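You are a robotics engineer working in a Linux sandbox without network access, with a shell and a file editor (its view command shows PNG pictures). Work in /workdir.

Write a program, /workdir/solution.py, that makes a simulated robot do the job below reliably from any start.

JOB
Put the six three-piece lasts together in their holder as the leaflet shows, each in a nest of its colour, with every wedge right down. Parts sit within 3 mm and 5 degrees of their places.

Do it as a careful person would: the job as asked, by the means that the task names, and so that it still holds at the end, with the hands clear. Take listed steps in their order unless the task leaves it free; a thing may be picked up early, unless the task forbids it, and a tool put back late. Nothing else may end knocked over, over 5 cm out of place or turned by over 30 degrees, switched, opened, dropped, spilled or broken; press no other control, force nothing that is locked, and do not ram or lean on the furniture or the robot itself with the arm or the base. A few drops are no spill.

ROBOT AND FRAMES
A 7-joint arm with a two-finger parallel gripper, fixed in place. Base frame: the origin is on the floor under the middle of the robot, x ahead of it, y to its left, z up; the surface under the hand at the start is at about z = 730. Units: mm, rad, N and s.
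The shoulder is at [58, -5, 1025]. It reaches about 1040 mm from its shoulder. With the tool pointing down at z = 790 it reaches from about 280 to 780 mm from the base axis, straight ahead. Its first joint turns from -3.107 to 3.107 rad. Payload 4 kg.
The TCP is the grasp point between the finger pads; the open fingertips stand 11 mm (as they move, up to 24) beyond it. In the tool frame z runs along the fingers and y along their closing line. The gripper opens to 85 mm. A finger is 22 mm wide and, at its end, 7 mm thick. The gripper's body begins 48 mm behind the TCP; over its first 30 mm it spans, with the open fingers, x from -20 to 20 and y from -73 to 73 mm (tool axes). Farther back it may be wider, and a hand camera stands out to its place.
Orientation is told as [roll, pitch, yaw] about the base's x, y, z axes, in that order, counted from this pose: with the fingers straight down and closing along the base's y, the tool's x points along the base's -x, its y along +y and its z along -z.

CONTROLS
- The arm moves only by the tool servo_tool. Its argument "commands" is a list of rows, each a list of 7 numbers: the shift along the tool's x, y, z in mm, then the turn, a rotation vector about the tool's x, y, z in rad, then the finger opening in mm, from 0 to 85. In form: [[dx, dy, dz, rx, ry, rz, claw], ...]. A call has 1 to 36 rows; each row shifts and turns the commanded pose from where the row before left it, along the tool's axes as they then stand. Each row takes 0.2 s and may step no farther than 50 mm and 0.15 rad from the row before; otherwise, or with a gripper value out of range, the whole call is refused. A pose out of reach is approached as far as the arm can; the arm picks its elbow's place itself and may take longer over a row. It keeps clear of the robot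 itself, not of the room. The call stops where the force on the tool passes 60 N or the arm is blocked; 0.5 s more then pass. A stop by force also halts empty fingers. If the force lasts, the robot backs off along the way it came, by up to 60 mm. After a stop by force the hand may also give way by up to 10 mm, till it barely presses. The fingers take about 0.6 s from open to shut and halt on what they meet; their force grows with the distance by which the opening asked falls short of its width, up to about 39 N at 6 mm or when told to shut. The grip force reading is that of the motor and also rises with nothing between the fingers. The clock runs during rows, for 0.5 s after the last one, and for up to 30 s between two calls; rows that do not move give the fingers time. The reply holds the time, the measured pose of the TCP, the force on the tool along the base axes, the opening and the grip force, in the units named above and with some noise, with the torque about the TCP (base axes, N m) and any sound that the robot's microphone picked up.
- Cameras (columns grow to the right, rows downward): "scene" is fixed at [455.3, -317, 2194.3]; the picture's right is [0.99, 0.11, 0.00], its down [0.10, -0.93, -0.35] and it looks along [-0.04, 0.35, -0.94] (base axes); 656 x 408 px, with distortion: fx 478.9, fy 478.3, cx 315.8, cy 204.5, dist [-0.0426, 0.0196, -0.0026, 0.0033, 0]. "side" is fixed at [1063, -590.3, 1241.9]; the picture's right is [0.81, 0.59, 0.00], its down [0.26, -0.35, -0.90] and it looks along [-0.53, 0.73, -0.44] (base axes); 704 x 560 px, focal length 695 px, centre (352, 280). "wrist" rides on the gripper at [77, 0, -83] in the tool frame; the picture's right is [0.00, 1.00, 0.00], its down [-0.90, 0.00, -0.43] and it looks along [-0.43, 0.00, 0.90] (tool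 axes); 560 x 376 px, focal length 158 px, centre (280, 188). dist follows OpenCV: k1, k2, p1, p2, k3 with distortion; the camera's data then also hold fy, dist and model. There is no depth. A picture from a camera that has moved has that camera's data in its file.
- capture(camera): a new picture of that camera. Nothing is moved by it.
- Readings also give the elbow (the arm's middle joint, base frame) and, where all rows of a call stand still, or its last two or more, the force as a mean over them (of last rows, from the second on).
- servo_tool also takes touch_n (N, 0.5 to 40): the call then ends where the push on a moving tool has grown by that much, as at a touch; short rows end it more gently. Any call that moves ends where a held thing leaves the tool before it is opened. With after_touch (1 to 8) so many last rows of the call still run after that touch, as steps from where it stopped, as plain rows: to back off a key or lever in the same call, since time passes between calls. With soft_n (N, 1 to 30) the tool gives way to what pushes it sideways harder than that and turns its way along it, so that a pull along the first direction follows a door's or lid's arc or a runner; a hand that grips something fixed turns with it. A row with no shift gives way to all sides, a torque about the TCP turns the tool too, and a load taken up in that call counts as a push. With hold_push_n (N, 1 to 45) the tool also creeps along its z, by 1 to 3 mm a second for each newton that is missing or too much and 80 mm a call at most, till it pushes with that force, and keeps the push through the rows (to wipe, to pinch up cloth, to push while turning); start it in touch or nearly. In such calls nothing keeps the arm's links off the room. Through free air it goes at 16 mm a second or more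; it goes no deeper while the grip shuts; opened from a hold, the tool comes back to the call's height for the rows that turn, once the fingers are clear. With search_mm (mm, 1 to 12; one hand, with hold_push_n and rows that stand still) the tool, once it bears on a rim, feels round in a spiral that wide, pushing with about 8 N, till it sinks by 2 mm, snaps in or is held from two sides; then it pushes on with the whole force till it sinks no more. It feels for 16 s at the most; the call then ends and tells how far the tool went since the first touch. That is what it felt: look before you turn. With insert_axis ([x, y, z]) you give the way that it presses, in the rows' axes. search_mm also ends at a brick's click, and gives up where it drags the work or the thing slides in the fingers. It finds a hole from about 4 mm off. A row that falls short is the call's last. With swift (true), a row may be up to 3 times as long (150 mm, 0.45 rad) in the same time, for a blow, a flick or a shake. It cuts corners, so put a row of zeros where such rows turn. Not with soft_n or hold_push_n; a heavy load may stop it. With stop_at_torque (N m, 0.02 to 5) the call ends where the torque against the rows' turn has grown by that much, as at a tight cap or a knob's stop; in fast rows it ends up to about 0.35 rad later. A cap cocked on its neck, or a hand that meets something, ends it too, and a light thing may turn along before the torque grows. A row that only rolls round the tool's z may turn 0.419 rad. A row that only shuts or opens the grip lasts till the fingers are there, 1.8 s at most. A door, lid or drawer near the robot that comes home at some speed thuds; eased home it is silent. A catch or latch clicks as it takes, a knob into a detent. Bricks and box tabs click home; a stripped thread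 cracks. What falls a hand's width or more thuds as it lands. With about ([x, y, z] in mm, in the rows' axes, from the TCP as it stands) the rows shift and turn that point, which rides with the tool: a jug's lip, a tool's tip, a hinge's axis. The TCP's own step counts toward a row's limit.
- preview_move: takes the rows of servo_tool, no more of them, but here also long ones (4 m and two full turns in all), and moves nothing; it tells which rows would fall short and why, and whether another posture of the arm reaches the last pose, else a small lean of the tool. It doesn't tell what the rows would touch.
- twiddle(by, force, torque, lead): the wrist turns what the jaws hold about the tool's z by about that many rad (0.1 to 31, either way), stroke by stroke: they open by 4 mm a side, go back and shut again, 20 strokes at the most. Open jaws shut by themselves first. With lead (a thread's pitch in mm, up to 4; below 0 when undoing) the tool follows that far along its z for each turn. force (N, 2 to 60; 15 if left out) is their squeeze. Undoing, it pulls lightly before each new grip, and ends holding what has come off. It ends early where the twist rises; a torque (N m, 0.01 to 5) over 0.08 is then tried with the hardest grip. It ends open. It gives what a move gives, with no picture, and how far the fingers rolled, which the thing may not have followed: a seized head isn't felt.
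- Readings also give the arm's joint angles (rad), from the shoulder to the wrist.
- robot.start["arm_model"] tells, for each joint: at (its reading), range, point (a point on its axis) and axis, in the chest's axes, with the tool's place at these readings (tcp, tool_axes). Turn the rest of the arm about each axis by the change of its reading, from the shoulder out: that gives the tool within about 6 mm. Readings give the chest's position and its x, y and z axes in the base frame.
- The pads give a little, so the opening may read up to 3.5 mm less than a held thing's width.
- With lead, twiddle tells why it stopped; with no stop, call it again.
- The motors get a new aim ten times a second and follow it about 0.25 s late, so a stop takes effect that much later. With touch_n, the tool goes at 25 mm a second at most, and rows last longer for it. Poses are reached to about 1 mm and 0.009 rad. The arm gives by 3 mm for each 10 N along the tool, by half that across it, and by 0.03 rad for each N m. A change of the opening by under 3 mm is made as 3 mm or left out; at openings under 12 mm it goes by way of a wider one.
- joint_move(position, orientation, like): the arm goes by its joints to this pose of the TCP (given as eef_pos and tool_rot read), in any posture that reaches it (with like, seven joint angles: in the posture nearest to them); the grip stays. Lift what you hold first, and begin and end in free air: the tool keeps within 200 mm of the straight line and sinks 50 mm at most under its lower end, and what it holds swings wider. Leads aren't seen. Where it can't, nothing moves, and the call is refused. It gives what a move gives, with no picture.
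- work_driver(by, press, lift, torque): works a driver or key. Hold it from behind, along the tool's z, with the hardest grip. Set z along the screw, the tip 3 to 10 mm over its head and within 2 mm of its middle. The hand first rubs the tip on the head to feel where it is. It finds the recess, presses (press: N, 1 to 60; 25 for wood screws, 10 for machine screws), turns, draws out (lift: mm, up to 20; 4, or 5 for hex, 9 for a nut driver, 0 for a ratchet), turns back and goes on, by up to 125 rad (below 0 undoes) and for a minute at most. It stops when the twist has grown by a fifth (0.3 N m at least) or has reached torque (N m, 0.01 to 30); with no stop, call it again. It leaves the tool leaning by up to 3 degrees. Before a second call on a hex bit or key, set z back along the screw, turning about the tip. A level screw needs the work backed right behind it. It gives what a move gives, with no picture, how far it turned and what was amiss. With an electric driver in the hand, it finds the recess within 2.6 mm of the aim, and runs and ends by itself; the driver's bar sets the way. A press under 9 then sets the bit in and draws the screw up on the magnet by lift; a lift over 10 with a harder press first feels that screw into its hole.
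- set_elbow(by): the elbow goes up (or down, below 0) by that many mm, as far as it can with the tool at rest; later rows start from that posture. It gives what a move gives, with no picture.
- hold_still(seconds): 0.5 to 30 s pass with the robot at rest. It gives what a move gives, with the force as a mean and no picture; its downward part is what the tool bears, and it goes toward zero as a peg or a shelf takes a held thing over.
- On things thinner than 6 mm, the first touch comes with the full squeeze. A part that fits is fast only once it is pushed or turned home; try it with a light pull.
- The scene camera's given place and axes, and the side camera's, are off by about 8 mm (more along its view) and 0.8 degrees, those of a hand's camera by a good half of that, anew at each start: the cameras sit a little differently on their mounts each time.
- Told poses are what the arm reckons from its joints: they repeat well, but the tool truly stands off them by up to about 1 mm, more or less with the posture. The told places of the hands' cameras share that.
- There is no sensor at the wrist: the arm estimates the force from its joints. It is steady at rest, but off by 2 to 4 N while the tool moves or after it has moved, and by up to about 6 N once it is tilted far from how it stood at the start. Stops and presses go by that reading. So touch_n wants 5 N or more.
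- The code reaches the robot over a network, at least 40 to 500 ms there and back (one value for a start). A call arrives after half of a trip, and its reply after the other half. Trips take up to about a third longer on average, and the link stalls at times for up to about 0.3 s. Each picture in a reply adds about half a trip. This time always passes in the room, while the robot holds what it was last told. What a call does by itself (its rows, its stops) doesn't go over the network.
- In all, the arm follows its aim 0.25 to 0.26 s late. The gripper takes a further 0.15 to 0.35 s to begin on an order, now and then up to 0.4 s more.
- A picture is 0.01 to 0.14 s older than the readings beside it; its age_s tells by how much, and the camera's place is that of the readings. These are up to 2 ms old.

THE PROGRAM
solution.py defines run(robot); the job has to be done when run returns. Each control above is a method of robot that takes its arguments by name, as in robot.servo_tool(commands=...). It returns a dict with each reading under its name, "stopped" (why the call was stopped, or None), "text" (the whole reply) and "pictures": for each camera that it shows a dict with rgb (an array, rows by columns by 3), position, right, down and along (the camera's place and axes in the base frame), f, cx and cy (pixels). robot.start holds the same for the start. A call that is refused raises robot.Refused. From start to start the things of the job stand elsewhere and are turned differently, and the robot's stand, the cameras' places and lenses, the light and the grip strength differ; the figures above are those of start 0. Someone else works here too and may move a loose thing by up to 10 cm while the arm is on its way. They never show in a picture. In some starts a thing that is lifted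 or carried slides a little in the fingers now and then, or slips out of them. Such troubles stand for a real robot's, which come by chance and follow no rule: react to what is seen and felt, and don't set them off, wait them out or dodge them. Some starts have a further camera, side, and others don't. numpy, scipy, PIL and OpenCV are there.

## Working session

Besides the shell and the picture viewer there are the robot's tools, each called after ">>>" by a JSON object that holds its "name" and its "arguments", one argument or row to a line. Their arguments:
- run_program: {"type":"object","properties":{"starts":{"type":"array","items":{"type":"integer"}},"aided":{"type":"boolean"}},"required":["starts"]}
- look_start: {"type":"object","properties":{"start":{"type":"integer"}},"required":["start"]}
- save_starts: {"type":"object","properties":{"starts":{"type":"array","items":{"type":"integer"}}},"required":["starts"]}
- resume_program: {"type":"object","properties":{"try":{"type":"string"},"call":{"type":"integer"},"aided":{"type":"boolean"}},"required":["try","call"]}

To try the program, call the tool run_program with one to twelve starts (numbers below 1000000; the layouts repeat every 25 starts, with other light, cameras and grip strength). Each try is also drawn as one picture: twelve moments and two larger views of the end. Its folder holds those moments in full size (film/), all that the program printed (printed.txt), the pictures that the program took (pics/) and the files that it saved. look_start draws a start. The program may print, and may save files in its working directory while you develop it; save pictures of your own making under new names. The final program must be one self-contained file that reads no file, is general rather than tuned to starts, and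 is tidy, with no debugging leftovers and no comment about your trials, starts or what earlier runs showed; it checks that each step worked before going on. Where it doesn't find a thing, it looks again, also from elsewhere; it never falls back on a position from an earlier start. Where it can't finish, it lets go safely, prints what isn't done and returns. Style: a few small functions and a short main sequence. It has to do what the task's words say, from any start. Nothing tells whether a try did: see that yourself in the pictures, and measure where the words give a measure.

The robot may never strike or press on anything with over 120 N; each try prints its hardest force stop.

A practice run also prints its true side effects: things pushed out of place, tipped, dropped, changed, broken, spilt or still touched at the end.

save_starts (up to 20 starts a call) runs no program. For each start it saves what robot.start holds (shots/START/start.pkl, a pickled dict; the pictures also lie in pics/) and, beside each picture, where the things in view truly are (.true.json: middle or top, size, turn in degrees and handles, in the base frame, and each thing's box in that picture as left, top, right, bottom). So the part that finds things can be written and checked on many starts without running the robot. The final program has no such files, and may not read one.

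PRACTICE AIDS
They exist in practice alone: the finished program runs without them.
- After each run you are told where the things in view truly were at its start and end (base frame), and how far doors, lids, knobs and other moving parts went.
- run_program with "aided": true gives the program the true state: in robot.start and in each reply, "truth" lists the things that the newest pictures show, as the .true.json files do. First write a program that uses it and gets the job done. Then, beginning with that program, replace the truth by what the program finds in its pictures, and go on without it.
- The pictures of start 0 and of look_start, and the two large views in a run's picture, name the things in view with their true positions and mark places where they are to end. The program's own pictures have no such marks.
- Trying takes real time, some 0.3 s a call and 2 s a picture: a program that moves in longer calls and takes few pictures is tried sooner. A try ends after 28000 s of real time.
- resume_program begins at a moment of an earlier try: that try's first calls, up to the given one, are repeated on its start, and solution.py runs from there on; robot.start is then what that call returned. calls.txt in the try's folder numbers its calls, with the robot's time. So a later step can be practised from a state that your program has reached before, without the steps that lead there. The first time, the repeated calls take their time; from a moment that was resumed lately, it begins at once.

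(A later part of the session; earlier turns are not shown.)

>>> {"name": "run_program", "arguments": {
  "starts": [54,57,58,59,62,64],
  "aided": true
}}

```text
start 54: the program ran to its end; ended at 959 s after 576 calls; force stops 0; side effects: none; picture: runs/027_start54/film.png
truly, at the start (base frame, mm): left last toe middle [638.0, -162.0, 765.0], turned -19.0 degrees; last heel middle [192.0, -614.0, 765.0], turned 27.0 degrees; last wedge middle [325.0, -424.0, 772.0], turned -135.0 degrees; right last toe middle [32.0, -680.0, 762.0], turned 0.0 degrees; last heel middle [676.0, 19.0, 756.0], turned 178.0 degrees; last wedge middle [471.0, -242.0, 772.0], turned -133.0 degrees; left last toe middle [192.0, -844.0, 763.0], turned 139.0 degrees; last heel middle [451.0, -153.0, 767.0], turned -110.0 degrees; last wedge middle [342.0, -254.0, 774.0], turned 120.0 degrees; right last toe middle [901.0, -175.0, 758.0], turned -75.0 degrees; last heel middle [151.0, -486.0, 767.0], turned 29.0 degrees; last wedge middle [260.0, -442.0, 774.0], turned -29.0 degrees; left last toe middle [73.0, -808.0, 760.0], turned 96.0 degrees; last heel middle [511.0, -82.0, 769.0], turned -127.0 degrees; last wedge middle [283.0, -359.0, 776.0], turned -81.0 degrees; right last toe middle [772.0, -41.0, 760.0], turned 106.0 degrees
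truly, at the end (base frame, mm): left last toe middle [650.0, -351.0, 781.0], turned -135.0 degrees; last heel middle [603.0, -302.0, 781.0], turned -135.0 degrees; last wedge middle [621.0, -321.0, 788.0], turned -136.0 degrees; right last toe middle [592.0, -408.0, 781.0], turned -134.0 degrees; last heel middle [545.0, -361.0, 781.0], turned -135.0 degrees; last wedge middle [563.0, -380.0, 788.0], turned -135.0 degrees; left last toe middle [534.0, -470.0, 783.0], turned -134.0 degrees; last heel middle [425.0, -477.0, 783.0], turned -135.0 degrees; last wedge middle [445.0, -497.0, 790.0], turned 45.0 degrees; right last toe middle [476.0, -527.0, 783.0], turned -134.0 degrees; last heel middle [482.0, -419.0, 783.0], turned -134.0 degrees; last wedge middle [503.0, -438.0, 790.0], turned 46.0 degrees; left last toe middle [418.0, -588.0, 785.0], turned -134.0 degrees; last heel middle [364.0, -534.0, 785.0], turned -134.0 degrees; last wedge middle [326.0, -613.0, 792.0], turned -134.0 degrees; right last toe middle [360.0, -646.0, 785.0], turned -135.0 degrees
All six lasts are in their nests.

start 57: the program ran to its end; ended at 871 s after 548 calls; force stops 0; side effects: none; picture: runs/027_start57/film.png
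truly, at the start (base frame, mm): left last toe middle [558.0, 565.0, 761.0], turned -46.0 degrees; last heel middle [471.0, -194.0, 765.0], turned 104.0 degrees; last wedge middle [430.0, 30.0, 772.0], turned -90.0 degrees; right last toe middle [421.0, -318.0, 765.0], turned -141.0 degrees; last heel middle [350.0, 517.0, 765.0], turned 105.0 degrees; last wedge middle [394.0, 298.0, 772.0], turned -34.0 degrees; left last toe middle [532.0, -378.0, 758.0], turned 26.0 degrees; last heel middle [344.0, 385.0, 767.0], turned -110.0 degrees; last wedge middle [365.0, 145.0, 774.0], turned -95.0 degrees; right last toe middle [427.0, 411.0, 767.0], turned -38.0 degrees; last heel middle [362.0, -33.0, 767.0], turned -125.0 degrees; last wedge middle [421.0, -99.0, 774.0], turned -78.0 degrees; left last toe middle [657.0, -415.0, 760.0], turned -112.0 degrees; last heel middle [442.0, 621.0, 760.0], turned 111.0 degrees; last wedge middle [334.0, 49.0, 776.0], turned -123.0 degrees; right last toe middle [631.0, 421.0, 769.0], turned -87.0 degrees
truly, at the end (base frame, mm): left last toe middle [608.0, 312.0, 781.0], turned -91.0 degrees; last heel middle [541.0, 229.0, 781.0], turned -89.0 degrees; last wedge middle [567.0, 229.0, 788.0], turned -89.0 degrees; right last toe middle [608.0, 230.0, 781.0], turned -89.0 degrees; last heel middle [540.0, 313.0, 781.0], turned -91.0 degrees; last wedge middle [567.0, 313.0, 788.0], turned -91.0 degrees; left last toe middle [609.0, 146.0, 783.0], turned -89.0 degrees; last heel middle [536.0, 146.0, 783.0], turned -88.0 degrees; last wedge middle [564.0, 147.0, 790.0], turned -88.0 degrees; right last toe middle [610.0, 64.0, 783.0], turned -90.0 degrees; last heel middle [536.0, 64.0, 783.0], turned -90.0 degrees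; last wedge middle [565.0, 64.0, 790.0], turned -90.0 degrees; left last toe middle [612.0, -20.0, 785.0], turned -92.0 degrees; last heel middle [536.0, -18.0, 785.0], turned -92.0 degrees; last wedge middle [565.0, -103.0, 792.0], turned -89.0 degrees; right last toe middle [612.0, -102.0, 785.0], turned -89.0 degrees
The yellow left toe was not moved as planned: it slipped.
The yellow heel was not moved as planned: it slipped.
All six lasts are in their nests.

start 58: the program ran to its end; ended at 836 s after 524 calls; force stops 0; side effects: none; picture: runs/027_start58/film.png
truly, at the start (base frame, mm): left last toe middle [330.0, 648.0, 761.0], turned -161.0 degrees; last heel middle [782.0, -42.0, 765.0], turned -151.0 degrees; last wedge middle [598.0, 177.0, 772.0], turned -89.0 degrees; right last toe middle [850.0, 8.0, 765.0], turned -149.0 degrees; last heel middle [197.0, 434.0, 765.0], turned -75.0 degrees; last wedge middle [414.0, 307.0, 772.0], turned -107.0 degrees; left last toe middle [1036.0, -23.0, 758.0], turned -51.0 degrees; last heel middle [294.0, 309.0, 767.0], turned -29.0 degrees; last wedge middle [474.0, 184.0, 774.0], turned -50.0 degrees; right last toe middle [299.0, 522.0, 767.0], turned 9.0 degrees; last heel middle [619.0, -17.0, 767.0], turned 16.0 degrees; last wedge middle [608.0, 76.0, 774.0], turned -144.0 degrees; left last toe middle [904.0, -161.0, 760.0], turned 152.0 degrees; last heel middle [242.0, 617.0, 760.0], turned -50.0 degrees; last wedge middle [491.0, 116.0, 776.0], turned 150.0 degrees; right last toe middle [451.0, 543.0, 769.0], turned -49.0 degrees
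truly, at the end (base frame, mm): left last toe middle [527.0, 473.0, 781.0], turned -45.0 degrees; last heel middle [481.0, 426.0, 781.0], turned -44.0 degrees; last wedge middle [557.0, 386.0, 788.0], turned -45.0 degrees; right last toe middle [585.0, 416.0, 781.0], turned -45.0 degrees; last heel middle [538.0, 367.0, 781.0], turned -44.0 degrees; last wedge middle [499.0, 445.0, 788.0], turned -44.0 degrees; left last toe middle [646.0, 357.0, 783.0], turned -45.0 degrees; last heel middle [595.0, 307.0, 783.0], turned -45.0 degrees; last wedge middle [615.0, 327.0, 790.0], turned -45.0 degrees; right last toe middle [704.0, 300.0, 783.0], turned -45.0 degrees; last heel middle [655.0, 248.0, 783.0], turned -45.0 degrees; last wedge middle [674.0, 268.0, 790.0], turned -45.0 degrees; left last toe middle [766.0, 241.0, 785.0], turned -45.0 degrees; last heel middle [711.0, 188.0, 785.0], turned -46.0 degrees; last wedge middle [732.0, 209.0, 792.0], turned 135.0 degrees; right last toe middle [823.0, 183.0, 785.0], turned -45.0 degrees
All six lasts are in their nests.

start 59: the program ran to its end; ended at 811 s after 503 calls; force stops 0; side effects: none; picture: runs/027_start59/film.png
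truly, at the start (base frame, mm): left last toe middle [142.0, 661.0, 756.0], turned -127.0 degrees; last heel middle [736.0, -91.0, 765.0], turned -131.0 degrees; last wedge middle [507.0, 167.0, 772.0], turned 48.0 degrees; right last toe middle [811.0, -13.0, 765.0], turned -143.0 degrees; last heel middle [268.0, 627.0, 765.0], turned -138.0 degrees; last wedge middle [308.0, 371.0, 772.0], turned 149.0 degrees; left last toe middle [779.0, 101.0, 767.0], turned 25.0 degrees; last heel middle [219.0, 328.0, 767.0], turned 5.0 degrees; last wedge middle [368.0, 188.0, 774.0], turned -105.0 degrees; right last toe middle [227.0, 484.0, 767.0], turned -161.0 degrees; last heel middle [558.0, 16.0, 767.0], turned 117.0 degrees; last wedge middle [548.0, 131.0, 774.0], turned -48.0 degrees; left last toe middle [921.0, 1.0, 760.0], turned -34.0 degrees; last heel middle [221.0, 739.0, 760.0], turned 148.0 degrees; last wedge middle [424.0, 163.0, 776.0], turned -41.0 degrees; right last toe middle [361.0, 603.0, 769.0], turned -42.0 degrees
truly, at the end (base frame, mm): left last toe middle [422.0, 508.0, 781.0], turned -45.0 degrees; last heel middle [374.0, 462.0, 781.0], turned -46.0 degrees; last wedge middle [393.0, 480.0, 788.0], turned 134.0 degrees; right last toe middle [479.0, 450.0, 781.0], turned -44.0 degrees; last heel middle [432.0, 403.0, 781.0], turned -44.0 degrees; last wedge middle [451.0, 421.0, 788.0], turned 136.0 degrees; left last toe middle [541.0, 392.0, 783.0], turned -45.0 degrees; last heel middle [548.0, 284.0, 783.0], turned -45.0 degrees; last wedge middle [510.0, 362.0, 790.0], turned -45.0 degrees; right last toe middle [598.0, 335.0, 783.0], turned -45.0 degrees; last heel middle [489.0, 342.0, 783.0], turned -46.0 degrees; last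 wedge middle [568.0, 304.0, 790.0], turned -45.0 degrees; left last toe middle [660.0, 277.0, 785.0], turned -45.0 degrees; last heel middle [604.0, 222.0, 785.0], turned -46.0 degrees; last wedge middle [626.0, 244.0, 792.0], turned -46.0 degrees; right last toe middle [717.0, 219.0, 785.0], turned -45.0 degrees
The green left toe was not moved as planned: things are not where they were.
All six lasts are in their nests.

start 62: the program ran to its end; ended at 976 s after 532 calls; force stops 0; side effects: none; picture: runs/027_start62/film.png
truly, at the start (base frame, mm): left last toe middle [295.0, 504.0, 765.0], turned -21.0 degrees; last heel middle [880.0, -77.0, 765.0], turned 103.0 degrees; last wedge middle [566.0, 113.0, 772.0], turned -45.0 degrees; right last toe middle [866.0, 75.0, 765.0], turned -47.0 degrees; last heel middle [212.0, 411.0, 765.0], turned -160.0 degrees; last wedge middle [402.0, 300.0, 772.0], turned 45.0 degrees; left last toe middle [955.0, -20.0, 767.0], turned 156.0 degrees; last heel middle [295.0, 229.0, 767.0], turned 16.0 degrees; last wedge middle [433.0, 115.0, 774.0], turned 116.0 degrees; right last toe middle [128.0, 502.0, 758.0], turned 144.0 degrees; last heel middle [564.0, 2.0, 767.0], turned -93.0 degrees; last wedge middle [646.0, 60.0, 774.0], turned 117.0 degrees; left last toe middle [905.0, -176.0, 760.0], turned -133.0 degrees; last heel middle [339.0, 578.0, 769.0], turned 134.0 degrees; last wedge middle [495.0, 92.0, 776.0], turned -41.0 degrees; right last toe middle [352.0, 438.0, 769.0], turned 125.0 degrees
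truly, at the end (base frame, mm): left last toe middle [492.0, 438.0, 781.0], turned -46.0 degrees; last heel middle [444.0, 391.0, 781.0], turned -46.0 degrees; last wedge middle [463.0, 410.0, 788.0], turned -46.0 degrees; right last toe middle [550.0, 380.0, 781.0], turned -46.0 degrees; last heel middle [501.0, 332.0, 781.0], turned -46.0 degrees; last wedge middle [521.0, 351.0, 788.0], turned 134.0 degrees; left last toe middle [612.0, 321.0, 783.0], turned -43.0 degrees; last heel middle [560.0, 271.0, 783.0], turned -45.0 degrees; last wedge middle [639.0, 232.0, 790.0], turned 135.0 degrees; right last toe middle [669.0, 264.0, 783.0], turned -45.0 degrees; last heel middle [619.0, 212.0, 783.0], turned -45.0 degrees; last wedge middle [581.0, 291.0, 790.0], turned 135.0 degrees; left last toe middle [730.0, 206.0, 785.0], turned -45.0 degrees; last heel middle [674.0, 151.0, 785.0], turned -46.0 degrees; last wedge middle [758.0, 114.0, 792.0], turned -43.0 degrees; right last toe middle [788.0, 149.0, 785.0], turned -43.0 degrees
The yellow left toe was not moved as planned: it slipped.
All six lasts are in their nests.

start 64: the program ran to its end; ended at 895 s after 595 calls; force stops 0; side effects: none; picture: runs/027_start64/film.png
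truly, at the start (base frame, mm): left last toe middle [715.0, 309.0, 765.0], turned -87.0 degrees; last heel middle [687.0, -606.0, 756.0], turned -44.0 degrees; last wedge middle [495.0, -194.0, 772.0], turned 179.0 degrees; right last toe middle [715.0, -409.0, 765.0], turned -92.0 degrees; last heel middle [586.0, 326.0, 765.0], turned -85.0 degrees; last wedge middle [553.0, 72.0, 772.0], turned -156.0 degrees; left last toe middle [558.0, -419.0, 767.0], turned -163.0 degrees; last heel middle [423.0, 41.0, 767.0], turned -124.0 degrees; last wedge middle [465.0, -55.0, 774.0], turned -95.0 degrees; right last toe middle [538.0, 225.0, 767.0], turned 6.0 degrees; last heel middle [496.0, -325.0, 767.0], turned -88.0 degrees; last wedge middle [510.0, -266.0, 774.0], turned -129.0 degrees; left last toe middle [580.0, -610.0, 760.0], turned 76.0 degrees; last heel middle [498.0, 320.0, 769.0], turned -68.0 degrees; last wedge middle [433.0, -164.0, 776.0], turned 70.0 degrees; right last toe middle [652.0, 218.0, 769.0], turned 77.0 degrees
truly, at the end (base frame, mm): left last toe middle [708.0, 112.0, 781.0], turned -91.0 degrees; last heel middle [641.0, 29.0, 781.0], turned -90.0 degrees; last wedge middle [667.0, 29.0, 788.0], turned -90.0 degrees; right last toe middle [708.0, 30.0, 781.0], turned -89.0 degrees; last heel middle [641.0, 113.0, 781.0], turned -91.0 degrees; last wedge middle [668.0, 113.0, 788.0], turned -91.0 degrees; left last toe middle [709.0, -54.0, 783.0], turned -89.0 degrees; last heel middle [637.0, -138.0, 783.0], turned -87.0 degrees; last wedge middle [664.0, -54.0, 790.0], turned -90.0 degrees; right last toe middle [709.0, -135.0, 783.0], turned -88.0 degrees; last heel middle [635.0, -54.0, 783.0], turned -90.0 degrees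; last wedge middle [666.0, -137.0, 790.0], turned -87.0 degrees; left last toe middle [712.0, -221.0, 785.0], turned -91.0 degrees; last heel middle [635.0, -304.0, 785.0], turned -89.0 degrees; last wedge middle [665.0, -220.0, 792.0], turned 89.0 degrees; right last toe middle [711.0, -302.0, 785.0], turned -89.0 degrees
The green left toe was not moved as planned: it slipped.
The blue right toe was not moved as planned: it slipped.
The blue right toe was not moved as planned: things are not where they were.
The yellow heel was not moved as planned: it slipped.
All six lasts are in their nests.
```

```bash
cd /workdir && export OMP_NUM_THREADS=1 OPENBLAS_NUM_THREADS=1 && ls && python3 t_end.py 027 && python3 t_w.py 027
```

```text
__pycache__
ba.py
build.py
cols.pkl
core.py
crops.py
dev.py
dev2.py
e1.py
e10.py
e11.py
e2.py
e3.py
e4.py
e5.py
e6.py
e7.py
e8.py
e9.py
ed.py
exp.py
fit_heel.py
fit_heel2.py
fit_rim.py
fit_toe.py
fit_toe2.py
fit_wedge.py
fitshape.py
geo.py
he0.npy
he0full.npy
heel.pkl
heel2.pkl
mont.py
o1.py
o1.txt
o2.py
o2.txt
o3.py
pics
rim.pkl
rough.pkl
runs
sets.py
shots
solution.py
src
src_016
src_018
src_022
src_023
start0
stats.py
t1.py
t2.py
t_a.py
t_area.py
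t_cal.py
t_case.py
t_conf.py
t_drop.py
t_end.py
t_f2.py
t_find.py
t_grips.py
t_holder.py
t_low.py
t_plan.py
t_replay.py
t_seat.py
t_tr.py
t_v.py
t_w.py
t_w2.py
toe.pkl
toe2.pkl
v
variant.json
w.pkl
xw.py
xw1.py
027_start54 worst ('heel', 2) [ 1.73 -0.56] dz [] tilt []
027_start57 worst ('heel', 4) [-2.02  1.49] dz [] tilt [(('wedge', 0), 2), (('wedge', 5), 1)]
027_start58 worst ('toe', 4) [0.76 1.61] dz [] tilt [(('wedge', 1), 1), (('wedge', 4), 1)]
027_start59 worst ('toe', 4) [0.36 2.11] dz [] tilt [(('wedge', 1), 1), (('wedge', 2), 1)]
027_start62 worst ('wedge', 5) [2.2  2.05] dz [] tilt [(('wedge', 1), 1), (('toe', 5), 1)]
027_start64 worst ('heel', 2) [ 0.28 -2.67] dz [] tilt [(('wedge', 2), 1), (('wedge', 3), 1)]
('heel', 0) 6 [0.13 0.28] [0.66 0.55] [-0.42 -0.43] [1.47 0.98]
('heel', 1) 6 [-0.11 -0.03] [0.58 0.69] [-1.07 -1.34] [0.43 0.64]
('heel', 2) 6 [ 0.51 -0.81] [0.58 1.02] [-0.08 -2.67] [1.73 0.14]
('heel', 3) 6 [ 0.3  -0.13] [0.73 0.85] [-0.87 -1.67] [1.13 0.85]
('heel', 4) 5 [-0.43  0.31] [0.81 0.99] [-2.02 -1.14] [0.18 1.49]
('heel', 5) 1 [0.83 0.49] [0. 0.] [0.83 0.49] [0.83 0.49]
('toe', 0) 6 [0.54 0.95] [0.42 0.31] [0.19 0.37] [1.38 1.27]
('toe', 1) 6 [-0.17  0.84] [0.3  0.43] [-0.69  0.17] [0.32 1.27]
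('toe', 2) 6 [0.57 0.99] [0.67 0.38] [-0.14  0.56] [1.63 1.49]
('toe', 3) 6 [-0.62  1.16] [0.43 0.37] [-1.46  0.56] [-0.09  1.56]
('toe', 4) 6 [0.16 1.52] [0.43 0.35] [-0.47  0.9 ] [0.76 2.11]
('toe', 5) 6 [-0.61  1.24] [0.22 0.51] [-0.89  0.55] [-0.19  2.11]
('wedge', 0) 6 [0.24 0.58] [0.56 0.58] [-0.42 -0.53] [1.06 1.38]
('wedge', 1) 6 [0.25 0.18] [0.33 0.16] [-0.37 -0.03] [0.64 0.38]
('wedge', 2) 6 [ 0.34 -0.22] [0.66 1.1 ] [-0.72 -1.67] [1.34 0.93]
('wedge', 3) 6 [0.01 0.28] [0.53 0.48] [-0.87 -0.67] [0.92 0.93]
('wedge', 4) 3 [-0.05  0.64] [0.12 0.16] [-0.21  0.45] [0.09 0.84]
('wedge', 5) 3 [0.6  0.64] [1.13 1.08] [-0.24 -0.58] [2.2  2.05]
027 58 0 pre t 0.4 h 1.0 dx 0.3 post t 0.4 w 0.9 h 1.0 T00 None eng 31 F 16
027 59 1 pre t 0.9 h-0.6 dx-1.0 post t 0.2 w-0.0 h 0.1 T10 None eng 12 F 6
027 59 0 pre t 0.9 h 0.1 dx 1.7 post t 0.9 w 0.7 h 0.8 T00 None eng 22 F 13
027 54 1 pre t 1.1 h-0.4 dx-1.0 post t 0.4 w 0.2 h 0.3 T00 None eng 36 F 6
027 57 1 pre t 1.3 h 1.6 dx 0.4 post t 1.3 w 0.4 h 0.6 T00 None eng 38 F 4
027 64 0 pre t 1.3 h-0.4 dx 0.6 post t 1.3 w 1.4 h 0.6 T00 None eng 9 F 3
027 64 1 pre t 1.3 h 0.6 dx 0.4 post t 1.3 w 0.4 h 0.6 T00 None eng 30 F 11
027 62 0 pre t 0.9 h 0.8 dx-0.4 post t 0.9 w 0.7 h 0.1 T00 None eng 18 F 5
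027 54 0 pre t 1.1 h-0.4 dx 1.0 post t 1.1 w-0.5 h-0.4 T00 None eng 19 F 8
027 58 1 pre t 0.4 h 1.0 dx 1.1 post t 1.1 w 0.2 h-0.4 T10 None eng 32 F 12
027 57 0 pre t 0.3 h 0.6 dx 0.6 post t 1.3 w 0.4 h-0.4 T20 None eng 22 F 10
027 62 1 pre t 0.9 h-0.6 dx-1.0 post t 0.9 w-0.0 h-1.3 T10 None eng 22 F 8
027 54 3 pre t 0.8 h-0.6 dx 0.4 post t 0.8 w 0.4 h 0.1 T00 None eng 13 F 7
027 58 3 pre t 0.8 h 0.8 dx 0.4 post t 1.5 w 0.4 h 0.8 T00 None eng 24 F 7
027 58 2 pre t 0.8 h 0.1 dx 0.3 post t 0.8 w 0.4 h 0.1 T00 None eng 24 F 7
027 59 3 pre t 1.3 h-0.8 dx-0.3 post t 1.3 w 0.9 h 0.6 T00 None eng 15 F 6
027 64 3 pre t 1.6 h-0.7 dx-0.6 post t 0.6 w 0.3 h-0.7 T10 None eng 25 F 9
027 59 2 pre t 1.3 h-0.1 dx 1.0 post t 1.3 w 0.9 h-0.1 T10 None eng 10 F 5
027 62 3 pre t 0.6 h-0.8 dx-1.0 post t 1.3 w 0.2 h-0.1 T00 None eng 12 F 5
027 62 2 pre t 0.6 h-0.8 dx 1.0 post t 1.3 w 0.9 h-0.1 T00 None eng 24 F 10
027 54 2 pre t 0.8 h-0.6 dx-0.4 post t 1.5 w-0.3 h-0.6 T00 None eng 12 F 6
027 57 2 pre t-0.4 h-0.7 dx 0.6 post t 0.6 w-1.7 h-1.7 T00 None eng 36 F 7
027 57 3 pre t 0.6 h-0.7 dx-0.6 post t 1.6 w-0.7 h-1.7 T00 None eng 24 F 9
027 64 2 pre t-1.4 h-0.7 dx-0.4 post t 0.6 w-1.7 h-2.7 T10 None eng 36 F 9
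027 58 4 pre t 1.6 h 1.9 dx 1.7 post t 1.6 w 0.8 h 1.2 T10 None eng 24 F 5
027 59 4 pre t-0.0 h 0.3 dx 0.3 post t 2.1 w 0.6 h-0.4 T00 None eng 26 F 4
```

```bash
cd /workdir; wc -l src/*.py; cat t_end.py
```

```text
   80 src/00_head.py
    8 src/05_dev.py
  182 src/10_shapes.py
   65 src/20_holder.py
  166 src/30_view.py
  158 src/35_find.py
  183 src/40_arm.py
  219 src/50_grasp.py
  167 src/60_bench.py
  176 src/70_hands.py
   60 src/80_main.py
 1464 total
from sets import *
import sys
from scipy.optimize import least_squares
def nominal(kind,n):
    sh=shape_for(kind,n); return carry(frame(((n-2.5)*PITCH,-16.45*SIZES[n//2],0)),(sh.points.min(0)+sh.points.max(0))/2)
def true_frame(H):
    R=turn('z',round(bearing(H[:,0])/45)*45); o=np.array([45.3,31.0,5.]); return frame(R@(np.round((H[:3,3]@R-o)/50)*50+o),R)
def judge(truth,H):
    rows=[]; H=true_frame(H)
    for t in truth:
        kind=t['name'].split()[-1]; c=carry(inv(H),np.array(t['centre'],float)); n=int(np.clip(round(c[0]/PITCH+2.5),0,5))
        rows.append((kind,n,c,nominal(kind,n),t))
    A=np.array([r[2][:2] for r in rows]); B=np.array([r[3][:2] for r in rows])
    f=lambda p:(A-B-p[:2]-p[2]*np.c_[-B[:,1],B[:,0]]).ravel()
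    return rows,A-B,np.zeros(3)
if __name__=='__main__':
    allr={}
    for d in sorted(sum([glob.glob(f'runs/{p}*') for p in sys.argv[1:]],[])):
        if 'All six' not in open(d+'/printed.txt').read(): continue
        L=pickle.load(open(d+'/log.pkl','rb')); tr=L['pics'][-1]['truth']; rows,res,x=judge(tr,L['holder'])
        dz=[r[4]['centre'][2]-(781+2*(r[1]//2)+7*(r[0]=='wedge')) for r in rows]
        k=norm(res,axis=1).argmax()
        print(d[5:],'worst',rows[k][:2],res[k],'dz',[(r[:2],z) for r,z in zip(rows,dz) if z],'tilt',[(r[:2],r[4]['tilt']) for r in rows if r[4]['tilt']])
        for r,e in zip(rows,res): allr.setdefault(r[:2],[]).append(e)
    for k in sorted(allr): a=np.array(allr[k]); print(k,len(a),a.mean(0),a.std(0),a.min(0),a.max(0))
```

```bash
cd /workdir && cat src/00_head.py src/05_dev.py src/10_shapes.py src/20_holder.py
```

```text
"""Puts six three-piece lasts together in their holder: the toes, then the heels, then the wedges.

Poses are 4x4 matrices in the base frame, in mm. The three pieces of a last share one frame:
its origin lies on the sole under the wedge, y points to the toe and z up.
"""
from collections import Counter
from contextlib import suppress
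from dataclasses import dataclass
from functools import cache, cached_property, partial
from itertools import islice, product

import cv2
import numpy as np
from numpy.linalg import inv, norm
from scipy import ndimage
from scipy.interpolate import CubicSpline
from scipy.spatial import ConvexHull, cKDTree
from scipy.spatial.transform import Rotation

GREEN, YELLOW, BLUE = range(3)
COLOURS = ("green", "yellow", "blue")
UP = np.array([0.0, 0.0, 1.0])


class Trouble(Exception):
    """A step did not work out."""


# ---------------------------------------------------------------- poses

def unit(v):
    return v / (norm(v, axis=-1, keepdims=True) + 1e-12)


def cross(a, b):
    """Like numpy's, but much quicker on small arrays."""
    return a[..., [1, 2, 0]] * b[..., [2, 0, 1]] - a[..., [2, 0, 1]] * b[..., [1, 2, 0]]


def turn(axes, degrees):
    return Rotation.from_euler(axes, degrees, degrees=True).as_matrix()


def frame(place=(0, 0, 0), axes=np.eye(3)):
    pose = np.eye(4)
    pose[:3, :3], pose[:3, 3] = axes, place
    return pose


def carry(pose, points):
    return points @ pose[:3, :3].T + pose[:3, 3]


def nudge(step, about=np.zeros(3)):
    """The motion that turns by the rotation vector step[3:] about a point and shifts by step[:3]."""
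    axes = Rotation.from_rotvec(step[3:]).as_matrix()
    return frame(about + step[:3] - axes @ about, axes)


def swing(start, goal):
    """The rotation vector of the shortest turn from one direction to another."""
    axis = cross(start, goal)
    return unit(axis) * np.arctan2(norm(axis), start @ goal)


def raised(pose, height):
    return frame(UP * height) @ pose


def degrees_between(a, b):
    return np.degrees(Rotation.from_matrix(a[:3, :3].T @ b[:3, :3]).magnitude())


def bearing(v):
    return np.degrees(np.arctan2(v[1], v[0]))


def corners(low, high):
    return np.array(list(product(*zip(low, high))), float)


STAMP = lambda: ''
def NOTE(*a):
    def f(x):
        if isinstance(x, (list, tuple)): return '(' + ' '.join(map(f, x)) + ')'
        if isinstance(x, np.ndarray): return '[' + ' '.join('%.1f' % v for v in x.ravel()) + ']'
        return '%.2f' % x if isinstance(x, (float, np.floating)) else str(x)[:60]
    print(STAMP(), *map(f, a), file=open('notes.txt', 'a'))
# ---------------------------------------------------------------- the pieces

SIZES = (0.874, 0.932, 1.0)
HEIGHT, GAP, TAPER = 58.7, 7.9, 0.049  # the cut faces lie at y = +-(GAP + TAPER * z)
GROOVE, TONGUE, KNOB = (4.9, 5.75), (4.45, 5.0), (7.0, 5.0, 14.5)
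STATIONS = np.array([0, 0.18, 0.38, 0.57, 0.76, 0.92, 1, 0.92, 0.76, 0.57, 0.38, 0.18, 0])
# Level by level, for the largest size: z, the length from the cut face, and x at the stations along it.
RIGHT_TOE = np.array([
    (0, 73.6, 17.2, 20.4, 25.3, 24.9, 18.1, 7.5, -5.5, -18.4, -27.0, -28.6, -25.3, -21.3, -17.2),
    (2, 74.7, 18.8, 21.6, 26.4, 26.6, 18.3, 7.7, -5.4, -19.4, -27.6, -29.1, -25.9, -21.7, -18.7),
    (5, 74.8, 19.8, 22.6, 27.3, 27.1, 19.4, 8.4, -6.3, -20.8, -27.6, -29.4, -26.2, -21.8, -19.8),
    (10, 75.5, 20.2, 23.2, 27.8, 27.3, 19.2, 8.2, -7.1, -21.8, -26.4, -29.1, -26.2, -21.5, -20.3),
    (16, 72.2, 20.3, 23.2, 27.1, 26.6, 19.4, 8.4, -6.7, -20.2, -25.4, -27.6, -25.3, -21.3, -20.3),
    (23, 62.0, 20.9, 22.8, 25.3, 25.0, 19.9, 8.7, -5.5, -17.0, -22.4, -24.6, -23.7, -21.3, -20.9),
    (31.4, 43.7, 21.6, 21.9, 22.3, 22.1, 18.5, 8.6, -3.7, -12.8, -18.1, -20.4, -21.3, -21.6, -21.6),
    (37, 36.1, 19.4, 18.2, 18.0, 18.0, 15.6, 7.7, -2.7, -11.0, -15.6, -17.9, -18.8, -19.4, -19.4),
    (43, 28.7, 17.0, 14.7, 14.4, 14.0, 12.5, 6.8, -1.8, -9.3, -13.1, -15.1, -16.4, -16.9, -17.0),
    (50, 24.1, 14.3, 13.3, 13.4, 11.4, 9.9, 5.9, -0.8, -7.4, -10.7, -12.8, -14.1, -14.5, -14.3),
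    (56, 20.8, 13.0, 12.7, 12.5, 10.1, 8.4, 5.5, -0.1, -6.3, -9.2, -11.1, -12.4, -12.9, -13.0),
    (58.7, 19.0, 11.2, 11.0, 10.6, 9.8, 8.2, 5.4, 0.1, -5.5, -8.3, -9.9, -10.7, -11.1, -11.2)])
HALF_HEEL = np.array([
    (0, 41.1, 17.0, 18.4, 18.4, 17.1, 14.0, 8.2), (2, 41.8, 18.7, 19.6, 19.8, 18.6, 15.4, 9.1),
    (5, 42.9, 19.8, 20.7, 20.9, 19.5, 16.5, 10.9), (12, 43.7, 20.2, 21.2, 21.5, 20.3, 17.1, 11.4),
    (21, 43.2, 20.6, 21.6, 21.6, 20.3, 17.2, 11.3), (31.4, 40.5, 21.7, 21.7, 21.3, 20.1, 17.2, 11.1),
    (40, 37.2, 18.2, 18.6, 18.2, 17.1, 14.8, 9.7), (50, 33.7, 14.4, 15.0, 14.7, 13.8, 12.0, 7.9),
    (56, 31.5, 13.0, 13.1, 12.8, 12.1, 10.6, 7.4), (58.7, 29.7, 11.2, 11.0, 10.8, 10.3, 9.1, 6.2)])


def subdivide(counts):
    """Cuts segments into pieces: for each piece, its segment and where along it its middle lies."""
    which = np.repeat(np.arange(len(counts)), counts)
    first = np.repeat(np.cumsum(counts) - counts, counts)
    return which, (np.arange(len(which)) - first + 0.5) / counts[which]


def loft(rings, cap):
    """Corners and triangles of the solid through rings that run anticlockwise, from the lowest up."""
    levels, count = np.shape(rings)[:2]
    faces = [face[::-1] for face in cap] + [np.add(face, (levels - 1) * count) for face in cap]
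    for level, j in product(range(levels - 1), range(count)):
        a, b = level * count + j, level * count + (j + 1) % count
        c, d = a + count, b + count
        faces += [(a, b, d), (a, d, c)] if j < count // 2 else [(a, b, c), (b, d, c)]
    return np.reshape(rings, (-1, 3)), np.array(faces)


def grooved_piece(table, size):
    """A toe, or a heel turned round: a stack of outlines that begin and end at the groove."""
    half, depth = GROOVE
    smooth = CubicSpline(np.arange(13), np.eye(13))(np.linspace(0, 12, 25))
    rings = []
    for z, length, *xs in table * size:
        x = np.r_[half, half, smooth @ xs, -half, -half]
        y = np.r_[depth, 0, smooth @ STATIONS * length, 0, depth] + GAP * size + TAPER * z
        rings.append(np.c_[x, y, np.full(29, z)])
    cap = [(0, j, j + 1) for j in range(1, 14)] + [(0, 14, 28)] + [(28, j, j + 1) for j in range(14, 27)]
    return loft(rings, cap)


def wedge_body(size):
    top, (half, depth) = 58.0 * size, TONGUE
    levels = [(0, 17.1, 3, 0.01), (2.79, 19.9, 3, 0.01), (2.8, 19.9, 3, 2.5), (9, 20.4, half, depth),
              (30.6 * size, 21.75, half, depth), (top - 2.8, 12.5, half, depth), (top, 11.2, half, depth)]
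    rings = []
    for z, width, x, out in levels:
        y = GAP * size + TAPER * z
        side = np.array([(x, -y - out), (x, -y), (width * size, -y), (width * size, y), (x, y), (x, y + out)])
        rings.append(np.c_[np.r_[side, -side], np.full(12, z)])
    cap = [(2, 3, 4), (2, 4, 1), (4, 5, 6), (4, 6, 7), (1, 4, 7)]
    return loft(rings, cap + [np.add(face, 6) % 12 for face in cap])


def wedge_knob(size):
    radius, *heights = KNOB
    circle = turn("z", np.arange(16)[:, None] * 22.5)[:, :, 0] * radius
    return loft([circle + UP * (58.0 * size + z) for z in heights], [(0, j, j + 1) for j in range(1, 15)])


def first_hit(rays, triangles):
    """How many of its lengths each ray from the origin runs till it enters the solid."""
    normals = cross(triangles[:, 1] - triangles[:, 0], triangles[:, 2] - triangles[:, 0])
    offsets = (normals * triangles[:, 0]).sum(1)
    triangles, normals, offsets = (a[offsets < 0] for a in (triangles, normals, offsets))
    sides = cross(triangles, triangles[:, [1, 2, 0]])
    within = (rays @ sides[:, 0].T <= 0) & (rays @ sides[:, 1].T <= 0) & (rays @ sides[:, 2].T <= 0)
    return np.where(within, offsets / np.minimum(rays @ normals.T, -1e-12), np.inf).min(1)


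class Shape:
    """The mesh of a left toe, right toe, heel or wedge of one colour, and what follows from it."""

    def __init__(self, name, colour):
        self.name, self.colour, self.kind = f"{COLOURS[colour]} {name}", colour, name.split()[-1]
        size = SIZES[colour]
        if name == "wedge":
            points, faces = wedge_body(size)
        elif name == "heel":
            points, faces = grooved_piece(np.c_[HALF_HEEL, 0 * HALF_HEEL[:, 0], -HALF_HEEL[:, :1:-1]], size)
            points = points * [-1, -1, 1]
        else:
            points, faces = grooved_piece(RIGHT_TOE if name == "right toe" else
                                          np.c_[RIGHT_TOE[:, :2], -RIGHT_TOE[:, :1:-1]], size)
        self.painted = len(points)  # the points after these belong to the steel knob
        volumes = np.linalg.det(points[faces]) / 6
        self.volume = volumes.sum()
        self.middle = volumes @ points[faces].sum(1) / 4 / self.volume
        if name == "wedge":
            knob, knob_faces = wedge_knob(size)
            points, faces = np.r_[points, knob], np.r_[faces, knob_faces + len(points)]
        self.points, self.faces, triangles = points, faces, points[faces]
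        spans = cross(triangles[:, 1] - triangles[:, 0], triangles[:, 2] - triangles[:, 0])
        self.normals = unit(spans)
        owner = {(face[i - 1], face[i]): k for k, face in enumerate(faces.tolist()) for i in range(3)}
        edges = np.array([(a, b, k, owner[b, a]) for (a, b), k in owner.items() if a < b])
        self.edges, self.edge_faces = edges[:, :2], edges[:, 2:]
        self.sharp = np.prod(self.normals[self.edge_faces], 1).sum(1) < 0.7
        areas = norm(spans, axis=1) / 2
        which = np.searchsorted(np.cumsum(areas), np.arange(5, areas.sum(), 10))
        blend = np.random.default_rng(0).dirichlet(np.ones(3), len(which))
        self.skin, self.skin_normals = np.einsum("ij,ijk->ik", blend, triangles[which]), self.normals[which]
        hull = ConvexHull(points)
        self.outer = points[hull.vertices]
        facets = points[hull.simplices]
        planes = hull.equations[np.argsort(-norm(cross(facets[:, 1] - facets[:, 0], facets[:, 2] - facets[:, 0]), axis=1))]
        self.planes = planes[np.unique(np.round(planes[:, :3] * 5), True, axis=0)[1]]  # of the hull's main facets
        feet = self.middle - planes[:, :3] * (planes @ np.r_[self.middle, 1])[:, None]
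        downs = planes[(feet @ planes[:, :3].T + planes[:, 3]).max(1) < 0.2, :3]
        self.sides = downs[~np.tril(downs @ downs.T > 0.94, -1).any(1)]  # the directions in which it can lie down

    def resting(self, down):
        """The pose in which it lies on the origin with a direction of its own pointing down."""
        axes = nudge(np.r_[0, 0, 0, swing(unit(down + 1e-6), -UP)])[:3, :3]
        return frame(-axes @ self.middle * [1, 1, 0] - UP * (self.outer @ axes[2]).min(), axes)

    def contour(self, local, f):
        """The visible outline and creases, with the piece at that pose in a camera's frame: points on
        them, their normals in the picture, whether the background lies beyond, and each one's length."""
        points = carry(local, self.points)
        front = ((self.normals @ local[:3, :3].T * points[self.faces[:, 0]]).sum(1) < 0)[self.edge_faces]
        drawn = np.flatnonzero((front[:, 0] != front[:, 1]) | (self.sharp & front[:, 0]))
        start, end = points[self.edges[drawn].T]
        run = (end[:, :2] / end[:, 2:] - start[:, :2] / start[:, 2:]) * f
        counts = np.ceil(norm(run, axis=1) / 3 + 1e-9).astype(int)
        which, share = subdivide(counts)
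        spots = start[which] + (end - start)[which] * share[:, None]
        normals = (unit(run)[:, ::-1] * np.where(front[drawn, :1], [-1, 1], [1, -1]))[which]
        rays, aside = spots / spots[:, 2:], np.c_[normals, 0 * share] / f
        near, far = np.split(first_hit(np.r_[rays + 0.02 * aside, rays + 2.5 * aside], points[self.faces]), 2)
        keep = (near > spots[:, 2] - 1) & (np.isinf(near) == np.isinf(far))
        outline = np.isinf(near) & (self.edges[drawn[which], 0] < self.painted)
        return spots[keep], normals[keep], outline[keep], (norm(run, axis=1) / counts)[which][keep]


shape_of = cache(Shape)
NAMES = ("left toe", "right toe", "heel", "wedge")
KINDS = ("toe", "heel", "wedge")  # in the leaflet's order
ABOUT_FACE = frame(axes=turn("z", 180))  # a wedge is the same either way round


def shape_for(kind, nest):
    """Nests 0, 2 and 4 are for left feet."""
    return shape_of(NAMES[nest % 2] if kind == "toe" else kind, nest // 2)


FULL_SET = Counter(shape_for(*place) for place in product(KINDS, range(6)))


@dataclass(eq=False)
class Piece:
    shape: Shape
    pose: np.ndarray
    match: float = 0.0  # the share of its outline that was found in the pictures

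    @property
    def middle(self):
        return carry(self.pose, self.shape.middle)

    @property
    def outer(self):
        return carry(self.pose, self.shape.outer)



# ---------------------------------------------------------------- the holder
# Its frame lies in the middle of the plate's top, with x along the row and y toward the toes.

HOLDER_Z, PITCH, RIM_Z, RIM_RADIUS = 755.0, 83.15, 2.3, 2.3
RIM = np.array([  # the middle line of the largest right nest's rim
    (0, -70.8), (6.6, -70.5), (12.3, -67.3), (17.2, -62.4), (21.3, -53.8), (23.5, -42.8), (28.1, 0.5),
    (31.2, 31.8), (29, 37.3), (24.5, 46.3), (16.4, 56.9), (9.5, 63.5), (4.8, 67.1), (-1.2, 69),
    (-6.4, 69.6), (-12.1, 69.4), (-17.3, 67.8), (-22.1, 64.6), (-25.8, 59.6), (-28.7, 53), (-30.2, 45.4),
    (-31.3, 31.8), (-28.1, 0.5), (-23.5, -42.8), (-21.3, -53.8), (-17.2, -62.4), (-12.3, -67.3), (-6.6, -70.5)])


@cache
def rim_line(nest):
    """Points and tangents along a rim, in the holder's frame. Nests 0, 2 and 4 are for left feet."""
    size = SIZES[nest // 2]
    outward = unit(np.roll(RIM, -1, 0) - np.roll(RIM, 1, 0))[:, ::-1] * [1, -1]
    line = (RIM * size + outward * 2.75 * (1 - size)) * [1 if nest % 2 else -1, 1]
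    line = np.c_[line + [(nest - 2.5) * PITCH, 0], np.full(len(line), RIM_Z)]
    steps = np.roll(line, -1, 0) - line
    which, share = subdivide(np.maximum(1, norm(steps, axis=1) // 4).astype(int))
    return line[which] + steps[which] * share[:, None], unit(steps)[which]


@cache
def rim_points(colour):
    return cKDTree(np.vstack([rim_line(nest)[0] for nest in (2 * colour, 2 * colour + 1)]))


def nest_pose(holder, nest):
    return holder @ frame(((nest - 2.5) * PITCH, 0.5 - 16.45 * SIZES[nest // 2], 0))


SLABS = np.array([  # low and high corners of the bench, the board, its lip and the plate
    ((-900, -600, -60), (900, 600, -25)), ((-441, -263, -60), (443, 123, -16)),
    ((-441, 109, -60), (443, 123, -4)), ((-258, -88, -60), (258, 88, 0))])


def floor_z(points, margin=0):
    """The height of what lies under points or within a margin of them, all in the holder's frame."""
    flat = points[..., None, :2]
    within = ((flat > SLABS[:, 0, :2] - margin) & (flat < SLABS[:, 1, :2] + margin)).all(-1)
    return np.where(within, SLABS[:, 1, 2], -60).max(-1)


def spot_holder(view):
    """The rough pose at which the coloured rims match a picture best, and how well they do."""
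    cell, low = 4.0, np.array([-400.0, -1100.0])
    x, y = np.meshgrid(np.arange(400) * cell + low[0], np.arange(550) * cell + low[1])
    pixels = view.project(np.dstack([x, y, np.full_like(x, HOLDER_Z)])).astype("f4")
    lines = cv2.morphologyEx(tints_of(view.rgb), cv2.MORPH_TOPHAT, np.ones((5, 5), "u1"))
    lines = cv2.remap(np.minimum(lines, 0.3), pixels, None, cv2.INTER_LINEAR)
    lines = cv2.GaussianBlur(lines, (0, 0), 1.0) - cv2.GaussianBlur(lines, (0, 0), 4.0)
    best = (0.0, None)
    for angle in range(0, 360, 3):
        stencil = np.zeros((135, 135, 3), "f4")
        for nest in range(6):
            i, j = np.round(rim_line(nest)[0] @ turn("z", angle)[:2].T / cell + 67).astype(int).T
            stencil[j, i, nest // 2] = 1
        match = cv2.matchTemplate(lines, stencil, cv2.TM_CCORR) / stencil.sum()
        _, score, _, at = cv2.minMaxLoc(match)
        if score > best[0]:
            best = (score, frame((*(low + (np.array(at) + 67) * cell), HOLDER_Z), turn("z", angle)))
    return best
```

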